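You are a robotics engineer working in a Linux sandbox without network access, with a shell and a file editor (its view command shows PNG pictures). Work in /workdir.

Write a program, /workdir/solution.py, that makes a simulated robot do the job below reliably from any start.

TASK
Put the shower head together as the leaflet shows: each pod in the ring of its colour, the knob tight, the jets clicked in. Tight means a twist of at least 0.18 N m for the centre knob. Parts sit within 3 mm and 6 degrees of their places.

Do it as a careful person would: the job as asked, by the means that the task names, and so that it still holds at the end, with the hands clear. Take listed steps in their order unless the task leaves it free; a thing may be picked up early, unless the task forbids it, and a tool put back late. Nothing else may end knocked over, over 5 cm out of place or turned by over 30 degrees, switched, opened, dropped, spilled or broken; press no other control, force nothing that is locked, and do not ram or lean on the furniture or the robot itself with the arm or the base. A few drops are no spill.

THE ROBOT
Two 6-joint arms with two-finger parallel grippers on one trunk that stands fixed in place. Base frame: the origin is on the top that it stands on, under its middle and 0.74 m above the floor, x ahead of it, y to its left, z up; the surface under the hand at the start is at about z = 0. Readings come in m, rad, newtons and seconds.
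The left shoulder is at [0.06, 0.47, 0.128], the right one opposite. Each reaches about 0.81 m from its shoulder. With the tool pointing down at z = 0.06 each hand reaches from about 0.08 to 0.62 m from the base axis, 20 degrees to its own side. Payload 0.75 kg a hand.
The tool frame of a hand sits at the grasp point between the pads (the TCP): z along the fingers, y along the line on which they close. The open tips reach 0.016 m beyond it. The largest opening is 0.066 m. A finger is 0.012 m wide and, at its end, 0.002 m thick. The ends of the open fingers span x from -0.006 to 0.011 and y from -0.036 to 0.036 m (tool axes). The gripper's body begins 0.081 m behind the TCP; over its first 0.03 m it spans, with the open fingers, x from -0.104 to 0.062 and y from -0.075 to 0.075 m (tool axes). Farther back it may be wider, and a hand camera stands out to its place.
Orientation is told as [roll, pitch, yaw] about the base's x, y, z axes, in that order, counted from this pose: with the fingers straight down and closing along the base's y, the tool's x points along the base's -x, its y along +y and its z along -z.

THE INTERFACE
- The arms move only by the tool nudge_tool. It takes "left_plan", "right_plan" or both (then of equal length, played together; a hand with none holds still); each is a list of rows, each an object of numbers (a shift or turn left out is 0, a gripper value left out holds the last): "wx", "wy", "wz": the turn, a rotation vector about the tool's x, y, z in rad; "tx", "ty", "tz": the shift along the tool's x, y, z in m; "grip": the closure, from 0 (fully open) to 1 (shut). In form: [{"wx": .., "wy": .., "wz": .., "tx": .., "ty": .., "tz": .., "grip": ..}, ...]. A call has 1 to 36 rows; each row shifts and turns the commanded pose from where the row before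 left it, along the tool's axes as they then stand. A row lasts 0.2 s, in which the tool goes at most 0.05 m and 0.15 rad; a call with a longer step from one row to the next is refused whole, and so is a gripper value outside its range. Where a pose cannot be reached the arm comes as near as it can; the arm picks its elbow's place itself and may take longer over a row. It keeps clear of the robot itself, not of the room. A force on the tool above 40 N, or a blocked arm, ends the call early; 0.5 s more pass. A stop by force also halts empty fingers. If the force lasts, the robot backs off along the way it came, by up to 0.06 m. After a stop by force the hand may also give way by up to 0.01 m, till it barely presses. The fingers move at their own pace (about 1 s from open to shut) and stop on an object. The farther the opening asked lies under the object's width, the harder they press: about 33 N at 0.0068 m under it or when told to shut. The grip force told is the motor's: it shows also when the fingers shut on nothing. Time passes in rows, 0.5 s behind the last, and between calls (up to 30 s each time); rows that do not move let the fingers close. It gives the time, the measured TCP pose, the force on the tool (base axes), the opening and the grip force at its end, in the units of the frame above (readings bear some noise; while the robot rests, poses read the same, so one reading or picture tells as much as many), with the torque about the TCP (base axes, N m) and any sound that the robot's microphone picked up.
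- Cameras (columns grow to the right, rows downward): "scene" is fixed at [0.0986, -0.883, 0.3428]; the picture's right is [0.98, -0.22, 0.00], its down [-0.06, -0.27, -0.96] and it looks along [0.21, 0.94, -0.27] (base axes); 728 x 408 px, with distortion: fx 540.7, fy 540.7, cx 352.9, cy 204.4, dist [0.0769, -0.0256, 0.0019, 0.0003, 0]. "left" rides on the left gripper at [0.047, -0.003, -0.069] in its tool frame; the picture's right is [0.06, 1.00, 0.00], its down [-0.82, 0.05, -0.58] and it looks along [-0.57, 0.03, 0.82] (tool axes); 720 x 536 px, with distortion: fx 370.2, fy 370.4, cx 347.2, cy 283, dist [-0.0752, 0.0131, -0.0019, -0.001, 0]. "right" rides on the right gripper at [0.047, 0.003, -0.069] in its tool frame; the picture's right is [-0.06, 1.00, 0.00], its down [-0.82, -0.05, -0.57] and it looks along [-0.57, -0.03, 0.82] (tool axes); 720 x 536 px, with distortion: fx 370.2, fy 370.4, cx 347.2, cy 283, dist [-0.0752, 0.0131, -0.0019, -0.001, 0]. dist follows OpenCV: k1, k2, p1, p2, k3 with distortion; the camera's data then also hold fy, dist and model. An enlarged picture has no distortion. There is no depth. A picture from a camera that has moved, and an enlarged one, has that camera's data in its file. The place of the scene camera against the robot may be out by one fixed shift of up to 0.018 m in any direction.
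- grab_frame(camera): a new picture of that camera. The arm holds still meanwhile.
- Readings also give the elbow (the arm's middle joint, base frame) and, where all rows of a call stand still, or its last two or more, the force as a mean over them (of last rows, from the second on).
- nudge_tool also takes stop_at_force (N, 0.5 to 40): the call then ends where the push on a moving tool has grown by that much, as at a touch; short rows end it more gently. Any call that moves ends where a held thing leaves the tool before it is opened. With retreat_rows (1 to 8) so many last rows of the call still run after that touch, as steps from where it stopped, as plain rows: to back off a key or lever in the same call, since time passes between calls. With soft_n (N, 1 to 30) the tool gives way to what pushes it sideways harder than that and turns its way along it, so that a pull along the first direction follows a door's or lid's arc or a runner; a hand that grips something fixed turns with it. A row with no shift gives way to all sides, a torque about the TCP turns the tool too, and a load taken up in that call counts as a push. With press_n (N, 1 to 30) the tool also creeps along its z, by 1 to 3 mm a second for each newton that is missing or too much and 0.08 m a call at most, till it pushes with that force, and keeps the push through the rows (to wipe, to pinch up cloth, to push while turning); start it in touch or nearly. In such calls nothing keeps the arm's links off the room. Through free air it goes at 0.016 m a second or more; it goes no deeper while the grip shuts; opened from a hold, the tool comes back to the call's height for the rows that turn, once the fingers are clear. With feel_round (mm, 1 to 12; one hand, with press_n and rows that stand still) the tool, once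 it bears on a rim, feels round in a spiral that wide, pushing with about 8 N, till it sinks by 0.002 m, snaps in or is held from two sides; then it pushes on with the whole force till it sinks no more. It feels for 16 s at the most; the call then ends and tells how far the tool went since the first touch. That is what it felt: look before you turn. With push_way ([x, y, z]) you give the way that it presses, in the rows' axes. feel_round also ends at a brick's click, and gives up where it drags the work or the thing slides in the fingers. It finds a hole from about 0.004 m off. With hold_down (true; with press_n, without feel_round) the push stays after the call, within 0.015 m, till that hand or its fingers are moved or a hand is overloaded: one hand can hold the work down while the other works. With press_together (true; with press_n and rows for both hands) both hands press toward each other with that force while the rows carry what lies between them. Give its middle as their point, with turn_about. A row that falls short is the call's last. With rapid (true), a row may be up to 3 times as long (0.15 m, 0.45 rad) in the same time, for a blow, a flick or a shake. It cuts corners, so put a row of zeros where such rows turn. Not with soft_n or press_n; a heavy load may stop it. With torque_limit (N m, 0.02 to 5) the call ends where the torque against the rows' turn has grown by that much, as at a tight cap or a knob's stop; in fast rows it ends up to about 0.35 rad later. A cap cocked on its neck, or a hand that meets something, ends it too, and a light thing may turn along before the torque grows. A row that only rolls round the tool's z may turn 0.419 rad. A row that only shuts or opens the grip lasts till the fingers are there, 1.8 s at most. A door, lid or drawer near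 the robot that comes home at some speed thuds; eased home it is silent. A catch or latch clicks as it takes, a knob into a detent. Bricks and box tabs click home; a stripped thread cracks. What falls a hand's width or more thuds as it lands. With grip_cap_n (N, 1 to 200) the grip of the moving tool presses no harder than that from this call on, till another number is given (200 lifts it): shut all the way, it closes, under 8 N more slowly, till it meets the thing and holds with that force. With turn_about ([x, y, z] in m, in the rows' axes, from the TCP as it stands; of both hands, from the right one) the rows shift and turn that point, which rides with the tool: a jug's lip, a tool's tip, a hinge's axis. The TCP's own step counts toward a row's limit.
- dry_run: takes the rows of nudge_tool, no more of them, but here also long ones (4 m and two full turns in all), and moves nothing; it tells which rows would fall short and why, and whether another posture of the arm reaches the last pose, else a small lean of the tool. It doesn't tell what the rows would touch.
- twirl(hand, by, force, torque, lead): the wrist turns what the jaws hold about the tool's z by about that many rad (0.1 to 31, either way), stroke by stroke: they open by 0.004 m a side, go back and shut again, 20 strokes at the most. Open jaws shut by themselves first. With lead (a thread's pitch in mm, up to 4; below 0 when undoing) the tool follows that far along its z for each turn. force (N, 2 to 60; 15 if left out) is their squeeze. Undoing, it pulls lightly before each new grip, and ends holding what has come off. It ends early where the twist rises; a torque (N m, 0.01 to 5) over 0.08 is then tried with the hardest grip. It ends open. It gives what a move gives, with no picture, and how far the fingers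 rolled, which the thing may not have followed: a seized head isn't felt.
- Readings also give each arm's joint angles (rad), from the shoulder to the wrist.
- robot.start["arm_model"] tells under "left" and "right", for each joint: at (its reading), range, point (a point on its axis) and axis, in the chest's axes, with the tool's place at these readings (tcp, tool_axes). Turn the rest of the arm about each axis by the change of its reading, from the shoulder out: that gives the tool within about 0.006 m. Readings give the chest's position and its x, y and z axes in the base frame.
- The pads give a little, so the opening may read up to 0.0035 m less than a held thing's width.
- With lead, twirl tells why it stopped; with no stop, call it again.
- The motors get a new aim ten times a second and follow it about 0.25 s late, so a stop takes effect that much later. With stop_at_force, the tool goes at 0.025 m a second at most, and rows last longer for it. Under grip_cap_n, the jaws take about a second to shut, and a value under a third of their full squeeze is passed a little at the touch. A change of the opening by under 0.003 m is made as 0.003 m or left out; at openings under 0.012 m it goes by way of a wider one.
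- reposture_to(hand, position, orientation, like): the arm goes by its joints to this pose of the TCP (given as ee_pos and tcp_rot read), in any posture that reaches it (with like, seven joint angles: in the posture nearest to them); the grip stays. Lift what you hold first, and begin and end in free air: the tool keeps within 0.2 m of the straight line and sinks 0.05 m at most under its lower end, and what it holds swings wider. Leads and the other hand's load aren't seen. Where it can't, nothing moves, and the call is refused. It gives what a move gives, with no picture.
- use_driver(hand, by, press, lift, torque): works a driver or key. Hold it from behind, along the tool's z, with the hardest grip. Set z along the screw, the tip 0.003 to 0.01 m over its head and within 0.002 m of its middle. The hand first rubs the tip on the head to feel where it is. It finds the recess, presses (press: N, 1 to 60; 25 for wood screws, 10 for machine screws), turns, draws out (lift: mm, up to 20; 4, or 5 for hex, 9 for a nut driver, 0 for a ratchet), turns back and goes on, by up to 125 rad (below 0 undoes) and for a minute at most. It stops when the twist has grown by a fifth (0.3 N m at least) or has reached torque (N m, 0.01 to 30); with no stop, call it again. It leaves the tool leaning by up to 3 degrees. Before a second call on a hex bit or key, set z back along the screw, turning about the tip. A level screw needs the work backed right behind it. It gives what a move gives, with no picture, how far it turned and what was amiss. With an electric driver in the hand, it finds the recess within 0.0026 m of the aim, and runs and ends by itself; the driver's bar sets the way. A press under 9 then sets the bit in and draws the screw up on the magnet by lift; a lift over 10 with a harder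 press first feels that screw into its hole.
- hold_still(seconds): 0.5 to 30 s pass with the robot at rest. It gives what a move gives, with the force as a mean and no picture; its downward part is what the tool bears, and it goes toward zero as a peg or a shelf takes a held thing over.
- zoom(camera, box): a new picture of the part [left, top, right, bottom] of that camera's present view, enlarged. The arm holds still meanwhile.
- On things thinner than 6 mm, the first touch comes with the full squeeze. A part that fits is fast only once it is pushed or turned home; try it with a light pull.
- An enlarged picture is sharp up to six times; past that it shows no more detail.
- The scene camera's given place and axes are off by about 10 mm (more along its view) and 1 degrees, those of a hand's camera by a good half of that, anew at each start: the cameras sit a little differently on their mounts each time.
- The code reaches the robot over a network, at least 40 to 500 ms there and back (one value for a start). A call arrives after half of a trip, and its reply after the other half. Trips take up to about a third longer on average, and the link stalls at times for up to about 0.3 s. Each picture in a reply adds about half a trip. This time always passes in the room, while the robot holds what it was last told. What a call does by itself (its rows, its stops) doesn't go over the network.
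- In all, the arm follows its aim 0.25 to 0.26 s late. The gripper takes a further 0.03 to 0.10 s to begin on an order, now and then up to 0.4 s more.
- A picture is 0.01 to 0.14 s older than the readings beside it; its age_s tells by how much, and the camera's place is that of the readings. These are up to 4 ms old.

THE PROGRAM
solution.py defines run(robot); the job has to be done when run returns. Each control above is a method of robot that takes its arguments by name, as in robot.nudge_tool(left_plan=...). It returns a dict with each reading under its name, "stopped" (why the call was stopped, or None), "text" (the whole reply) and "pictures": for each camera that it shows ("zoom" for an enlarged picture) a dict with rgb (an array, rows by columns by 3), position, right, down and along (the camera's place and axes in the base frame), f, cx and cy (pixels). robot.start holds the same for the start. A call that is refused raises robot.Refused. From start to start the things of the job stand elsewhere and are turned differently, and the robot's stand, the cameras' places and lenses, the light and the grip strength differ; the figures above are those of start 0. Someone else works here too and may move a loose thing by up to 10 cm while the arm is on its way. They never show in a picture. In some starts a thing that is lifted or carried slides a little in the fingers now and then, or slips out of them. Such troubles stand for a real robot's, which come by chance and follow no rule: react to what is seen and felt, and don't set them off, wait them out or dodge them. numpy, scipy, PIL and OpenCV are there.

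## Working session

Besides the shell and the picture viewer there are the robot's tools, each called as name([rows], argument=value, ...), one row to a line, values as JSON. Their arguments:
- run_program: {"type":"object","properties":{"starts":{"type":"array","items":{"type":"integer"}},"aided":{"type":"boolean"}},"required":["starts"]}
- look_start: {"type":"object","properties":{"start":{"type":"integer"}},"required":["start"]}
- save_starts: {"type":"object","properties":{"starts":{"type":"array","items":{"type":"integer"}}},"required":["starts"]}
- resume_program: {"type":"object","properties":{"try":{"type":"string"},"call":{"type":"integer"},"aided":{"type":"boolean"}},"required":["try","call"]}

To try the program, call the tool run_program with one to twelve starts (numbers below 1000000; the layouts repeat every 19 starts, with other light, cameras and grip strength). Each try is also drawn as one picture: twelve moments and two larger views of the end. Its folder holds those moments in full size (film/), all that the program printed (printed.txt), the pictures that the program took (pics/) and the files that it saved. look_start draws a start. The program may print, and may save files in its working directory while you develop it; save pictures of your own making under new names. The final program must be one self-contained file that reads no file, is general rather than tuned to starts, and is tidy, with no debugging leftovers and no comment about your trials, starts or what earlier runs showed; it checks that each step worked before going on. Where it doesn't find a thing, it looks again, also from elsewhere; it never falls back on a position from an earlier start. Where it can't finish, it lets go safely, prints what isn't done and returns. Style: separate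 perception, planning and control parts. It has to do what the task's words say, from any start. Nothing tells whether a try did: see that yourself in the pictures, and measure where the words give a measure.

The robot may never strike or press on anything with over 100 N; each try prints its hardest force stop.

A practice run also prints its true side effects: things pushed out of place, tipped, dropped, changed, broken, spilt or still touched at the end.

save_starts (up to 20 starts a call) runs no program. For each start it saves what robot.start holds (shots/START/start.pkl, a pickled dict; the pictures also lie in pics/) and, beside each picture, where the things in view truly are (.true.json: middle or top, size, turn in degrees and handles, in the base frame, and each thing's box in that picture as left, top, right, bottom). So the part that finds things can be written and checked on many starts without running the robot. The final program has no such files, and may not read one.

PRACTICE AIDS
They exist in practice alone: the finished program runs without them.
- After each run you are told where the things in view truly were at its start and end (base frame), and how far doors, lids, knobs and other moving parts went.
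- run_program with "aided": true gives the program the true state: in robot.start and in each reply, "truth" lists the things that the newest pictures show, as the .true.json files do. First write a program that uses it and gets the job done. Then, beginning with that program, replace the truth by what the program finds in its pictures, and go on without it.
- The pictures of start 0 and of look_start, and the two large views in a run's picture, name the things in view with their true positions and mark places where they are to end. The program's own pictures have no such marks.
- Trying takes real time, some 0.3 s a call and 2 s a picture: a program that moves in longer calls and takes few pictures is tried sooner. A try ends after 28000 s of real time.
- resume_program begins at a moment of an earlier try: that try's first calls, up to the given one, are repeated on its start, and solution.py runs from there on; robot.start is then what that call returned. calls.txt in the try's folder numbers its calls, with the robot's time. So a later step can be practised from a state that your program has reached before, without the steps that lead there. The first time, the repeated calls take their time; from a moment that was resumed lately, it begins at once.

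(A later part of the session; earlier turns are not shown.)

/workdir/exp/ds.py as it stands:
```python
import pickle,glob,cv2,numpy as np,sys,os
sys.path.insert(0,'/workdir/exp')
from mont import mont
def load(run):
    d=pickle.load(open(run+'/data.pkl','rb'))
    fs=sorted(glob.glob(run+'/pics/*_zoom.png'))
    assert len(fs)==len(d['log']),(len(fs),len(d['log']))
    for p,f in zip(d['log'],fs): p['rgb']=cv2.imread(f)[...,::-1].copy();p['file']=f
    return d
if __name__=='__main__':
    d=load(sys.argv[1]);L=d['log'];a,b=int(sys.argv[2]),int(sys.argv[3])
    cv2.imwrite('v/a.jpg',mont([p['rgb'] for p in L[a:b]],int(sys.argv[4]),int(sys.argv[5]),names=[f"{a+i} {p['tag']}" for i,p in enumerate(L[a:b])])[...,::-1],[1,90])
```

View /workdir/v/a.jpg

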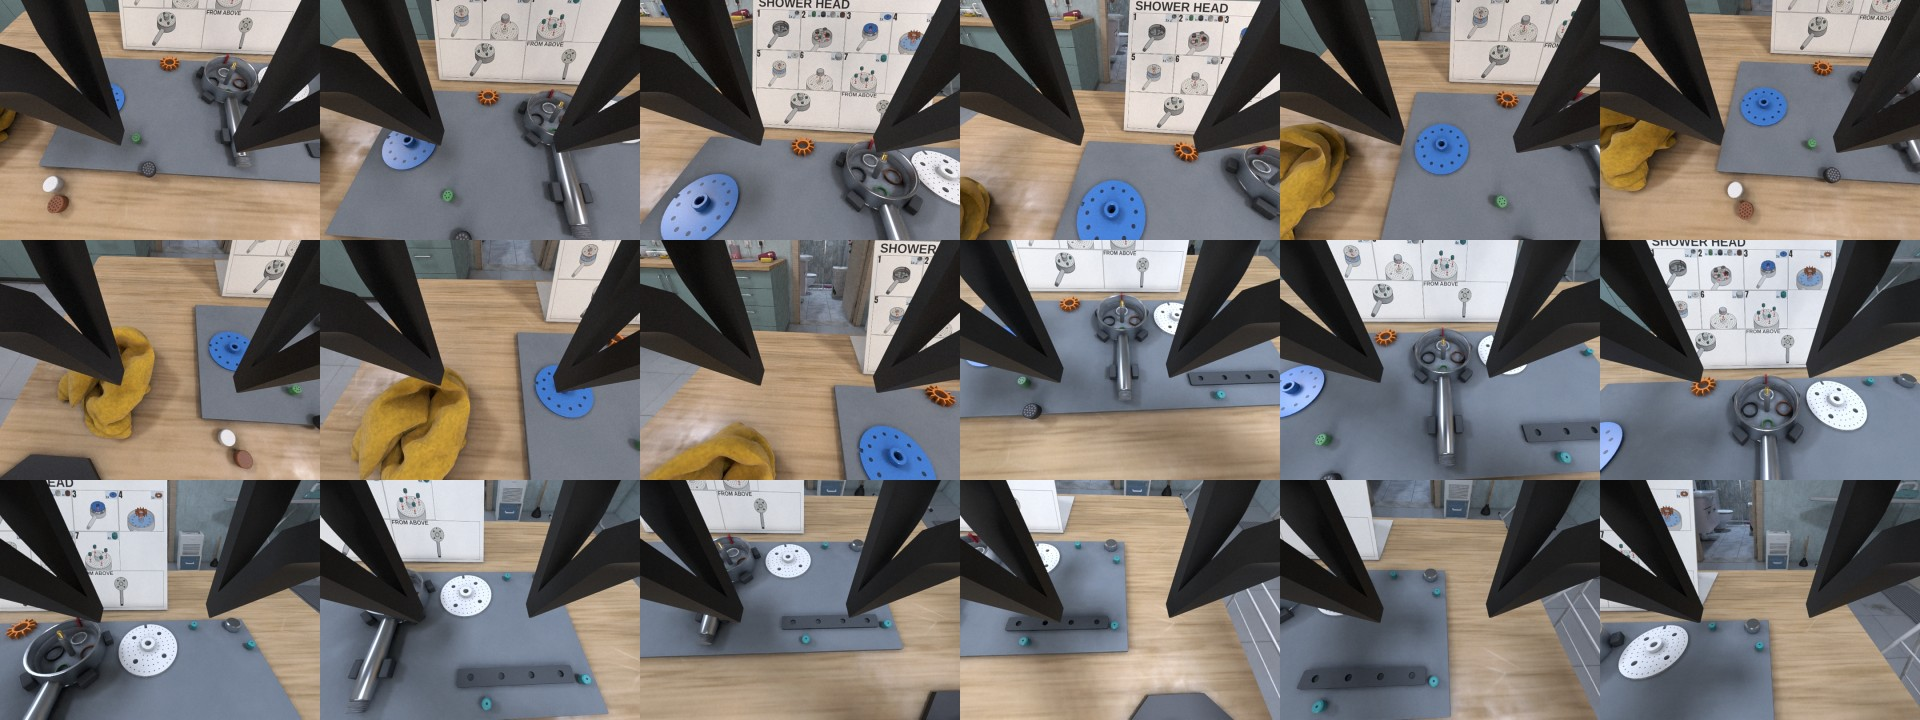

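```bash
cd /workdir; for s in 16 13 18 12; do echo == $s; grep -E "stock|inspect|search|SETBACK" runs/018_start$s/printed.txt | sed 's/  */ /g' | cut -c1-150 | awk '!/stock (spray|channel|rotor|flow)/' | head -$([ $s = 16 -o $s = 12 ] && echo 16 || echo 42); done
```

```text
== 16
[95 p44] stock brown pod 0.64*(210,231)
[95 p44] stock jet 0.68*(428,-333) 0.68*(275,-299) 0.64*(278,9) 0.47*(185,-165)
[95 p44] stock white pod 0.59*(236,-170) 0.28(528,-289) 0.16(485,119)
[95 p44] stock centre knob 0.55*(466,-308) 0.36(227,148) 0.30(365,-37) 0.29(418,-14) 0.17(389,-134)
[95 p44] stock black pod 0.36(370,-43) 0.27(430,-10) 0.19(408,-16) 0.17(365,-102)
[99 p46] inspect left flow limiter score 0.88 col 0.89 [324.35 148.83 22.4 ] tilt 0.5 | truth off [1.35 0.83 2.4 ] tilt 0 bear -0.1
[124 p51] inspect right flow limiter score 0.86 col 0.54 [170.37 15.49 9.76] tilt 0.6 | truth off [1.37 1.49 1.76] tilt 0 bear 0.4
[153 p58] inspect right white pod score 0.65 col 0.78 [ 236.76 -170.67 21.66] tilt 0.9 | truth off [0.76 1.33 1.66] tilt 0 bear -0.5
[182 p65] inspect right black pod score 0.29 col 0.80 [377.54 -29.24 25.98] tilt 119.2 | truth off [ 147.54 -176.24 5.98] tilt 0 bear -4.9
[188 p68] inspect right black pod score 0.47 col 0.62 [442. -19.6 22.84] tilt 107.6 | truth off [ 212. -166.6 2.84] tilt 0 bear -5.2
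[195 p71] inspect right black pod score 0.43 col 0.13 [420.77 -30.48 14.06] tilt 127.2 | truth off [ 190.77 -177.48 -5.94] tilt 0 bear -6.0
[199 p73] inspect right black pod score 0.27 col 0.85 [ 374.43 -110.06 19.09] tilt 91.6 | truth off [ 144.43 -257.06 -0.91] tilt 0 bear -5.9
[237 p91] stock brown pod 0.59*(209,231)
[237 p91] stock jet 0.68*(428,-333) 0.67*(275,-298) 0.64*(278,10) 0.49*(186,-165)
[237 p91] stock centre knob 0.51*(465,-308) 0.26(226,145) 0.14(367,-107)
[237 p91] stock black pod 0.43(270,-200) 0.26(370,-43) 0.24(489,249) 0.15(367,-109)
== 13
[95 p44] stock brown pod 0.45*(205,107) 0.14(384,36)
[95 p44] stock jet 0.48*(287,-38) 0.46(363,-419) 0.42(242,-227) 0.27(206,-248)
[95 p44] stock white pod 0.48*(190,164) 0.17(417,-248) 0.15(474,-296) 0.15(421,-288)
[95 p44] stock centre knob 0.51(455,-387) 0.35(375,-96) 0.26(436,-53) 0.24(258,53) 0.13(372,-145)
[95 p44] stock black pod 0.28(291,-406) 0.21(370,-94) 0.15(413,-53) 0.13(377,-155)
[101 p46] inspect right flow limiter score 0.81 col 0.94 [ 300.91 -206.97 18.86] tilt 0.2 | truth off [13.91 3.03 -1.14] tilt 0 bear 0.6
[131 p53] inspect left white pod score 0.88 col 0.76 [189.85 165.4 6.48] tilt 0.5 | truth off [ 5.85 -0.6 -1.52] tilt 0 bear 1.8
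[164 p60] inspect right black pod score 0.30 col 0.99 [ 292.54 -408.24 8.53] tilt 55.5 | truth off [ 40.54 -458.24 -11.47] tilt 0 bear -6.0
[168 p62] inspect right black pod score 0.30 col 0.95 [382.52 -77.94 21.27] tilt 92.9 | truth off [ 130.52 -127.94 1.27] tilt 0 bear -5.1
[172 p64] inspect right black pod score 0.18 col 0.50 [426.58 -68.33 20.77] tilt 90.1 | truth off [ 174.58 -118.33 0.77] tilt 0 bear -2.9
[176 p66] inspect right black pod score 0.20 col 0.93 [ 394. -155.5 11.86] tilt 118.0 | truth off [ 142. -205.5 -8.14] tilt 0 bear -5.4
[214 p84] stock brown pod 0.48*(206,109) 0.15(382,32)
[214 p84] stock jet 0.50(359,-416) 0.48*(287,-37) 0.32(205,-247) 0.28(242,-228)
[214 p84] stock centre knob 0.52(456,-387) 0.27(368,-95) 0.26(264,50) 0.21(433,-54) 0.17(237,195)
[214 p84] stock black pod 0.48(284,-248) 0.30(378,-92) 0.17(246,-133) 0.14(365,-142)
[218 p86] inspect right black pod score 0.22 col 1.00 [ 287.99 -246.14 14.84] tilt 120.6 | truth off [ 35.99 -296.14 -5.16] tilt 0 bear -5.8
[224 p89] inspect right black pod score 0.29 col 0.83 [388.03 -77.9 16.7 ] tilt 178.7 | truth off [ 136.03 -127.9 -3.3 ] tilt 0 bear -3.4
[228 p91] inspect right black pod score 0.29 col 0.44 [ 262.07 -118.22 19.79] tilt 123.3 | truth off [ 10.07 -168.22 -0.21] tilt 0 bear -13.3
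[232 p93] inspect right black pod score 0.26 col 0.84 [ 381.75 -153.26 25.78] tilt 90.4 | truth off [ 129.75 -203.26 5.78] tilt 0 bear -3.1
[238 p96] search bowl []
[276 p114] stock brown pod 0.51*(205,108) 0.12(387,37)
[276 p114] stock jet 0.55*(288,-39) 0.42(361,-417) 0.35(241,-227) 0.30(205,-246)
[276 p114] stock centre knob 0.46(454,-387) 0.31(364,-102) 0.29(265,50) 0.24(421,-57) 0.21(238,177)
[276 p114] stock black pod 0.26(397,-69) 0.22(426,-56) 0.22(382,-95) 0.19(368,-137)
[280 p116] inspect right black pod score 0.31 col 0.85 [388.5 -77.68 8.58] tilt 91.1 | truth off [ 136.5 -127.68 -11.42] tilt 0 bear -6.2
[284 p118] inspect right black pod score 0.19 col 0.93 [443.04 -60.51 27.81] tilt 118.8 | truth off [ 191.04 -110.51 7.81] tilt 0 bear -3.1
[288 p120] inspect right black pod score 0.34 col 0.86 [384.09 -80.11 16.79] tilt 91.4 | truth off [ 132.09 -130.11 -3.21] tilt 0 bear -5.0
[292 p122] inspect right black pod score 0.25 col 0.95 [ 387.06 -153.77 16.11] tilt 82.9 | truth off [ 135.06 -203.77 -3.89] tilt 0 bear -5.2
[330 p140] stock brown pod 0.41*(205,109)
[330 p140] stock jet 0.55*(287,-37) 0.43(359,-416) 0.31(241,-228) 0.31(206,-247)
[330 p140] stock centre knob 0.51(454,-387) 0.26(419,-57) 0.24(265,52) 0.24(360,-94) 0.15(372,-151)
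[330 p140] stock black pod 0.52*(260,50) 0.25(364,-100) 0.25(419,-61) 0.11(368,-154)
[334 p142] inspect right black pod score 0.84 col 0.85 [263.97 52.57 17.36] tilt 0.4 | truth off [11.97 2.57 -2.64] tilt 0 bear 0.3
[370 p150] inspect left brown pod score 0.76 col 0.97 [205.71 108.42 8.04] tilt 89.9 | truth off [ 7.71 -0.58 -2.96] tilt 90 bear 0.4
[394 p155] inspect right brown pod score 0.85 col 0.88 [173.3 18.31 5.7 ] tilt 0.5 | truth off [12.3 2.31 -2.3 ] tilt 0 bear 0.5
[420 p160] SETBACK it is not seen in its seat
[424 p162] inspect right brown pod score 0.83 col 0.83 [ 429.26 -144.69 23.44] tilt 1.1 | truth off [13.26 3.31 -2.56] tilt 0 bear 0.1
[428 p164] SETBACK it is not seen in its seat
[432 p166] inspect right brown pod score 0.80 col 0.81 [ 429.41 -144.59 23.45] tilt 0.4 | truth off [13.41 3.41 -2.55] tilt 0 bear -0.3
[443 p171] inspect left channel plate score 0.83 col 0.90 [383.72 195.7 16.99] tilt 0.2 | truth off [ 5.72 3.7 -3.01] tilt 0 bear 0.8
[469 p177] inspect right channel plate score 0.72 col 0.88 [158.37 33.26 5.67] tilt 0.3 | truth off [12.37 2.26 -2.33] tilt 0 bear -0.0
[501 p184] inspect right rotor score 0.72 col 0.88 [380.06 33.06 14.4 ] tilt 0.2 | truth off [12.06 3.06 -3.6 ] tilt 0 bear 0.5
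== 18
[97 p44] stock brown pod 0.52*(192,103) 0.13(316,64)
[97 p44] stock jet 0.61*(358,-405) 0.59*(480,-326) 0.49*(265,-459) 0.46*(173,-242)
[97 p44] stock white pod 0.49*(229,-222) 0.11(514,43) 0.11(513,-57)
[97 p44] stock centre knob 0.62*(418,-371) 0.31(362,-101) 0.21(145,-422) 0.21(384,-191) 0.19(363,-148)
[97 p44] stock black pod 0.31(349,-114) 0.26(376,-189) 0.22(367,-147) 0.15(146,-426)
[102 p46] inspect right flow limiter score 0.77 col 0.96 [463.16 -39.53 18.66] tilt 0.9 | truth off [-0.84 -3.53 -1.34] tilt 0 bear -0.1
[132 p53] inspect right white pod score 0.84 col 0.88 [ 229.62 -221.68 20.57] tilt 0.6 | truth off [-2.38 -1.68 0.57] tilt 0 bear 1.1
[159 p60] inspect right black pod score 0.22 col 0.78 [ 340.48 -112.72 10.39] tilt 120.4 | truth off [ 96.48 -284.72 -9.61] tilt 0 bear -7.8
[163 p62] inspect right black pod score 0.29 col 0.87 [ 375.38 -173.9 -1.85] tilt 85.0 | truth off [ 131.38 -345.9 -21.85] tilt 0 bear -12.4
[167 p64] inspect right black pod score 0.30 col 0.89 [ 371.87 -159.54 15.65] tilt 141.6 | truth off [ 127.87 -331.54 -4.35] tilt 0 bear -6.0
[172 p66] inspect right black pod score 0.26 col 0.27 [ 133.39 -417.91 -4.65] tilt 120.8 | truth off [-110.61 -589.91 -24.65] tilt 0 bear -17.2
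[210 p84] stock brown pod 0.54*(192,102) 0.18(306,54)
[210 p84] stock jet 0.64*(358,-405) 0.57*(480,-326) 0.47*(265,-459) 0.40*(173,-242)
[210 p84] stock centre knob 0.61*(418,-371) 0.30(267,-261) 0.28(347,-99) 0.24(239,170) 0.18(409,-67) 0.11(354,-153)
[210 p84] stock black pod 0.35(360,-107) 0.30(267,-254) 0.28(406,-66) 0.13(353,-147)
[214 p86] inspect right black pod score 0.31 col 0.90 [369.73 -89.31 9.93] tilt 116.8 | truth off [ 125.73 -261.31 -10.07] tilt 0 bear -5.9
[221 p89] inspect right black pod score 0.35 col 0.83 [ 277.6 -253.36 13.58] tilt 90.9 | truth off [ 33.6 -425.36 -6.42] tilt 0 bear -5.8
[227 p92] inspect right black pod score 0.59 col 0.16 [413.69 -89.4 10.48] tilt 158.9 | truth off [ 169.69 -261.4 -9.52] tilt 0 bear -5.7
[233 p95] inspect right black pod score 0.34 col 0.88 [ 372.1 -163.85 23.18] tilt 87.4 | truth off [ 128.1 -335.85 3.18] tilt 0 bear -2.7
[239 p98] search bowl []
[277 p116] stock brown pod 0.60*(192,101) 0.16(311,58)
[277 p116] stock jet 0.63*(358,-405) 0.56*(480,-326) 0.44*(173,-242) 0.43*(265,-459)
[277 p116] stock centre knob 0.56*(418,-371) 0.30(266,-392) 0.27(239,168) 0.26(394,-198) 0.24(407,-68)
[277 p116] stock black pod 0.25(355,-111) 0.24(410,-66) 0.24(391,-194) 0.12(353,-140)
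[281 p118] inspect right black pod score 0.30 col 0.54 [ 348.01 -112.05 16.48] tilt 91.4 | truth off [ 104.01 -284.05 -3.52] tilt 0 bear -11.1
[285 p120] inspect right black pod score 0.35 col 0.14 [406.74 -82.99 13.05] tilt 60.0 | truth off [ 162.74 -254.99 -6.95] tilt 0 bear -5.1
[289 p122] inspect right black pod score 0.12 col 0.72 [ 383.43 -178.57 -4.83] tilt 91.4 | truth off [ 139.43 -350.57 -24.83] tilt 0 bear -14.8
[293 p124] inspect right black pod score 0.28 col 0.21 [ 356.12 -124.41 7.76] tilt 89.6 | truth off [ 112.12 -296.41 -12.24] tilt 0 bear -7.3
[331 p142] stock brown pod 0.52*(192,102)
[331 p142] stock jet 0.60*(358,-405) 0.55*(480,-326) 0.47*(265,-459) 0.44*(173,-243)
[331 p142] stock centre knob 0.61*(418,-371) 0.37(239,171) 0.31(268,-256) 0.17(382,-193) 0.13(361,-154)
[331 p142] stock black pod 0.53*(243,170) 0.46(267,-254) 0.18(146,-426) 0.18(363,-152)
[336 p144] inspect left black pod score 0.89 col 0.94 [243.68 169.04 18.73] tilt 0.3 | truth off [-0.32 -2.96 -1.27] tilt 0 bear -1.4
[361 p149] inspect right black pod score 0.87 col 0.90 [170.4 15.79 9.39] tilt 0.3 | truth off [-0.6 -1.21 1.39] tilt 0 bear 1.2
[391 p156] inspect left brown pod score 0.92 col 0.79 [192.22 101.48 7.43] tilt 0.3 | truth off [-0.78 -2.52 -0.57] tilt 0 bear -0.6
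[421 p164] inspect left channel plate score 0.80 col 0.83 [379.52 176.09 18.66] tilt 0.1 | truth off [-0.48 -2.91 -1.34] tilt 0 bear -0.8
[448 p170] inspect right channel plate score 0.75 col 0.94 [155.9 16.04 9.03] tilt 0.3 | truth off [-1.1 -0.96 1.03] tilt 0 bear 0.9
[480 p177] inspect right rotor score 0.84 col 0.80 [310.83 55.45 17.7 ] tilt 0.4 | truth off [-0.17 -2.55 -0.3 ] tilt 0 bear 0.7
[513 p185] inspect right spray plate score 0.86 col 0.93 [ 386.78 -252.04 17.72] tilt 0.3 | truth off [-2.22 -3.04 -1.28] tilt 0 bear 0.2
[557 p195] inspect right centre knob score 0.77 col 0.87 [ 418.96 -371.02 18.86] tilt 0.7 | truth off [-3.04 -3.02 -2.14] tilt 0 bear 0.5
[641 p204] inspect right jet score 0.90 col 0.94 [ 358.88 -404.64 17.83] tilt 0.6 | truth off [-3.12 -2.64 -2.17] tilt 0 bear 0.4
[682 p213] inspect right jet score 0.93 col 0.88 [ 480.45 -326.23 17.55] tilt 0.4 | truth off [-2.55 -3.23 -2.45] tilt 0 bear -0.0
== 12
[96 p44] stock brown pod 0.45*(197,92) 0.11(351,76)
[96 p44] stock jet 0.70*(313,1) 0.69*(270,-302) 0.64*(271,-257) 0.50*(309,-413)
[96 p44] stock white pod 0.49*(181,156) 0.17(530,-291)
[96 p44] stock centre knob 0.47*(302,-346) 0.33(427,-18) 0.16(363,-104)
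[96 p44] stock black pod 0.67*(201,194) 0.23(396,-21) 0.18(354,-108) 0.12(351,-46)
[101 p46] inspect right flow limiter score 0.89 col 0.91 [ 280.57 -156.58 20.22] tilt 0.3 | truth off [-2.43 -2.58 0.22] tilt 0 bear 0.0
[103 p47] SETBACK it is no longer where it was
[110 p49] inspect right flow limiter score 0.22 col 0.00 [ 265.41 -172.4 32.68] tilt 61.0 | truth off [-72.59 10.6 12.68] tilt 0 bear 11.0
[148 p67] stock brown pod 0.56*(197,91)
[148 p67] stock jet 0.74*(313,1) 0.67*(271,-302) 0.65*(271,-257) 0.39*(310,-413)
[148 p67] stock white pod 0.59*(181,156) 0.33(546,-300)
[148 p67] stock centre knob 0.50*(302,-346) 0.47(354,-54) 0.24(196,195) 0.20(409,-15)
[148 p67] stock black pod 0.53(356,-65) 0.52*(200,194) 0.14(383,-22) 0.14(365,-111)
[152 p69] inspect right flow limiter score 0.85 col 0.93 [ 335.29 -185.71 20.73] tilt 0.2 | truth off [-2.71 -2.71 0.73] tilt 0 bear 0.6
[181 p76] inspect left white pod score 0.85 col 0.72 [181.74 156.54 7.58] tilt 0.3 | truth off [ 1.74 -0.46 -0.42] tilt 0 bear -1.4
[212 p84] inspect right black pod score 0.16 col 0.44 [372.08 -57.93 20.99] tilt 117.7 | truth off [ 173.08 -252.93 12.99] tilt 0 bear -4.1
```

```bash
cd /workdir && wc -l src/*.py && cat build.py && cat exp/dev.py && cat exp/dbg.py
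```

```text
   156 src/a_geometry.py
   152 src/b_shapes.py
   365 src/c_sight.py
    62 src/d_calib.py
   197 src/e_search.py
   143 src/f_scene.py
   310 src/g_plan.py
   226 src/h_arm.py
   568 src/i_job.py
  2179 total
"""build.py [final] [resume=state.pkl]"""
import glob,sys,re
src=''.join(open(f).read().rstrip('\n')+'\n' for f in sorted(glob.glob('/workdir/src/[a-z]_*.py')))
if 'final' in sys.argv:
    src=''.join(l[4:].replace('  #DEDENT','') if '#DEDENT' in l else l for l in src.splitlines(True) if not l.rstrip().endswith('#DBG'))
else:
    res=[a[7:] for a in sys.argv if a.startswith('resume=')]
    src=src.replace("    bench = Bench(robot)\n","    bench = make_bench(robot)\n")
    src+=open('/workdir/exp/dbg.py').read()+open('/workdir/exp/experiment.py').read()
    src+='RESUME = %r\n'%(open(res[0],'rb').read() if res else None)
compile(src,'solution.py','exec')
open('/workdir/solution.py','w').write(src)
print(src.count('\n'),'lines')
import sys,glob,time,pickle,os
sys.path.insert(0,'/workdir/exp')
for _f in sorted(glob.glob('/workdir/src/[a-z]_*.py')): exec(compile(open(_f).read(),_f,'exec'))
exec(open('/workdir/exp/dbg.py').read())
from ds import load,mont
np.set_printoptions(precision=2,suppress=True,linewidth=200)
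RUNS=['runs/006_start14']+['runs/007_start%d'%k for k in(0,1,2,3,5,9,11,13,15,16)]
def cals(d):
    return {h:Calibration(Linkage(d['start']['arm_model'][h],np.array(d['start']['chest position'])),d['mount'][h]) for h in('left','right')}
def views(d,C,tag,side=None):
    out=[]
    for p in d['log']:
        if p['tag']==tag and side in(None,p['side']):
            v=View(p,C[p['side']],p['gap']);v.p=p;v.rgb=p['rgb'];out.append(v)
    return out
def truth(p,name,near=None):
    t=[t for t in p['truth'] if t['name']==name]
    if not t: return None
    return t[0] if near is None else min(t,key=lambda t:apart(t['centre'],near))
def draw(view,bodies,k=1,mask=True,**which):
    im=cv2.resize(view.rgb,None,fx=k,fy=k,interpolation=cv2.INTER_CUBIC)
    if mask:
        c,_=cv2.findContours(cv2.resize(view.open,None,fx=k,fy=k,interpolation=0),cv2.RETR_LIST,cv2.CHAIN_APPROX_SIMPLE);cv2.drawContours(im,c,-1,(255,0,255),1)
    for b in bodies:
        m=match(b,view,0.3*MM,**which)
        for (u,v),w in zip((view.project(carry(b.frame,m.points))+.5)*k-.5,m.worth):
            cv2.circle(im,(int(u*16),int(v*16)),20,(0,255,0) if w>0.4 else (255,0,0),-1,cv2.LINE_AA,4)
    return im
def show(ims,cols,w,names=None,f='v/a.jpg'): cv2.imwrite(f,mont(ims,cols,w,names=names)[...,::-1],[1,90])

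def calibrated(r):
    d=load(r);C=cals(d);o=pickle.load(open('/workdir/exp/cals.pkl','rb'))[r]
    for h in C: C[h].errors=o['err'][h]
    d['off']=carry(o['plates']['spray plate'],SPRAY_PLATE.middle)-truth(d['log'][12],'spray plate')['centre'];d['plates']=o['plates']
    return d,C
def run_views(run):
    st=pickle.load(open(run+'/start.pkl','rb'));P=[]
    with open(run+'/views.pkl','rb') as f:
        while True:
            try: P.append(pickle.load(f))
            except EOFError: break
    fs=sorted(glob.glob(run+'/pics/*_zoom.png'),key=lambda f:int(os.path.basename(f).split('_')[0]))
    L={h:Linkage(st['arm_model'][h],np.array(st['chest position'])) for h in('left','right')};C={}
    def get(k,shared=False):
        """picture number as logged (p26 -> 26)"""
        p=P[k-1];p['rgb']=cv2.imread(fs[k-1])[...,::-1].copy()
        c=C.get(p['side']) if shared else None
        if c is None:
            c=Calibration(L[p['side']],p['mount']);c.errors=p['errors'].copy()
            if shared: C[p['side']]=c
        v=View(p,c,p['gap']);v.p=p;v.rgb=p['rgb'];return v
    get.n=len(P);get.files=len(fs);get.P=P;get.L=L
    return get


# ---- debugging aids
import pickle, time, os
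np.set_printoptions(precision=2, suppress=True, linewidth=220)
DBG = {"truth": [], "pics": 0, "off": np.zeros(3), "t0": time.time(), "views": []}
NAMES = {"white pod": "mineral bead pod", "black pod": "carbon bead pod", "brown pod": "clay bead pod", "rotor": "massage rotor", "jet": "jet nozzle"}
def log(*a):
    print("[%d p%d]" % (getattr(DBG.get("robot"), "_n", 0), DBG["pics"]), *a, flush=True)
def saw(reply, arm):
    DBG["pics"] += 1
    for t in reply.get("truth") or []:
        if "centre" in t:
            DBG["truth"] = [u for u in DBG["truth"] if u["name"] != t["name"] or (t["name"] == "jet nozzle" and apart(u["centre"], t["centre"]) > 0.008)] + [t]
    p = {k: v for k, v in reply["pictures"]["zoom"].items() if k != "rgb"}
    p.update(n=DBG["robot"]._n, side=arm.side, gap=arm.gap, errors=arm.calibration.errors.copy(), mount=arm.calibration.given_mount, truth=reply.get("truth"))
    with open("views.pkl", "ab") as f: pickle.dump(p, f)
def true_of(kind, body):
    ts = [t for t in DBG["truth"] if t["name"] == NAMES.get(kind.name, kind.name)]
    if not ts: return ""
    t = min(ts, key=lambda t: apart(t["centre"], body.middle))
    return "| truth off %s tilt %s" % ((body.middle - t["centre"]) / MM, t.get("tilt"))
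def log_reply(arm):
    extra = [l[:230] for l in arm.reply['text'].split('\n') if not l.startswith(('left_', 'right_', 'chest', 'clock', 'right joints', 'left joints', 'stops so'))]
    if extra: log('  >>', extra)
def log_fit(tag, kind, body, colour, more=''):
    log(tag, kind.name, "score %.2f col %.2f" % (body.score, colour), body.middle / MM, "tilt %.1f" % (tilt(body.frame) / DEG), true_of(kind, body), more)
def log_stock(bench):
    for kind, bodies in bench.stock.items():
        ts = [t for t in DBG["truth"] if t["name"] == NAMES.get(kind.name, kind.name)]
        log("stock", kind.name, " ".join("%.2f%s(%d,%d)" % (b.score, "*" if any(apart(t["centre"], b.middle) < 0.012 for t in ts) else "", *(b.middle[:2] / MM)) for b in bodies))
def log_errand(e, part, seat):
    log("errand", e.side, "SEAT" if e.place is seat else "to %s tilt %d" % (e.place.body.middle / MM, tilt(e.place.body.frame) / DEG), "merit %.1f" % e.merit, "open %.0f" % (e.opening / MM), "psi %.0f slant %.0f" % (np.arccos(np.clip(-e.grasp[:3, 2] @ part.axis, -1, 1)) / DEG, 180 - tilt(e.grasp) / DEG), "t=%.0f" % (time.time() - DBG["t0"]))
class _P(pickle.Pickler):
    def persistent_id(self, o):
        if o is DBG["robot"]: return "robot"
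        if isinstance(o, (Shape, Kind)): return next(k for k, v in globals().items() if v is o)
        if isinstance(o, type) and globals().get(o.__name__) is o: return o.__name__
class _U(pickle.Unpickler):
    def persistent_load(self, k): return DBG["robot"] if k == "robot" else globals()[k]
def checkpoint(bench, robot, tag):
    log("=====", tag, "t=%.0f clock=%s" % (time.time() - DBG["t0"], bench.arms["right"].reply.get("clock")))
    with open("state%d.pkl" % robot._n, "wb") as f: _P(f).dump(bench)
def restore(bench, robot):
    DBG["robot"] = robot
    return bench
def make_bench(robot):
    DBG["robot"] = robot
    if RESUME:
        import io
        b = _U(io.BytesIO(RESUME)).load()
        for a in b.arms.values(): a.held = getattr(a, 'held', None); a.sounds = []
        return b
    with open("start.pkl", "wb") as f: pickle.dump({k: v for k, v in robot.start.items() if k != "pictures"}, f)
    return Bench(robot)
```

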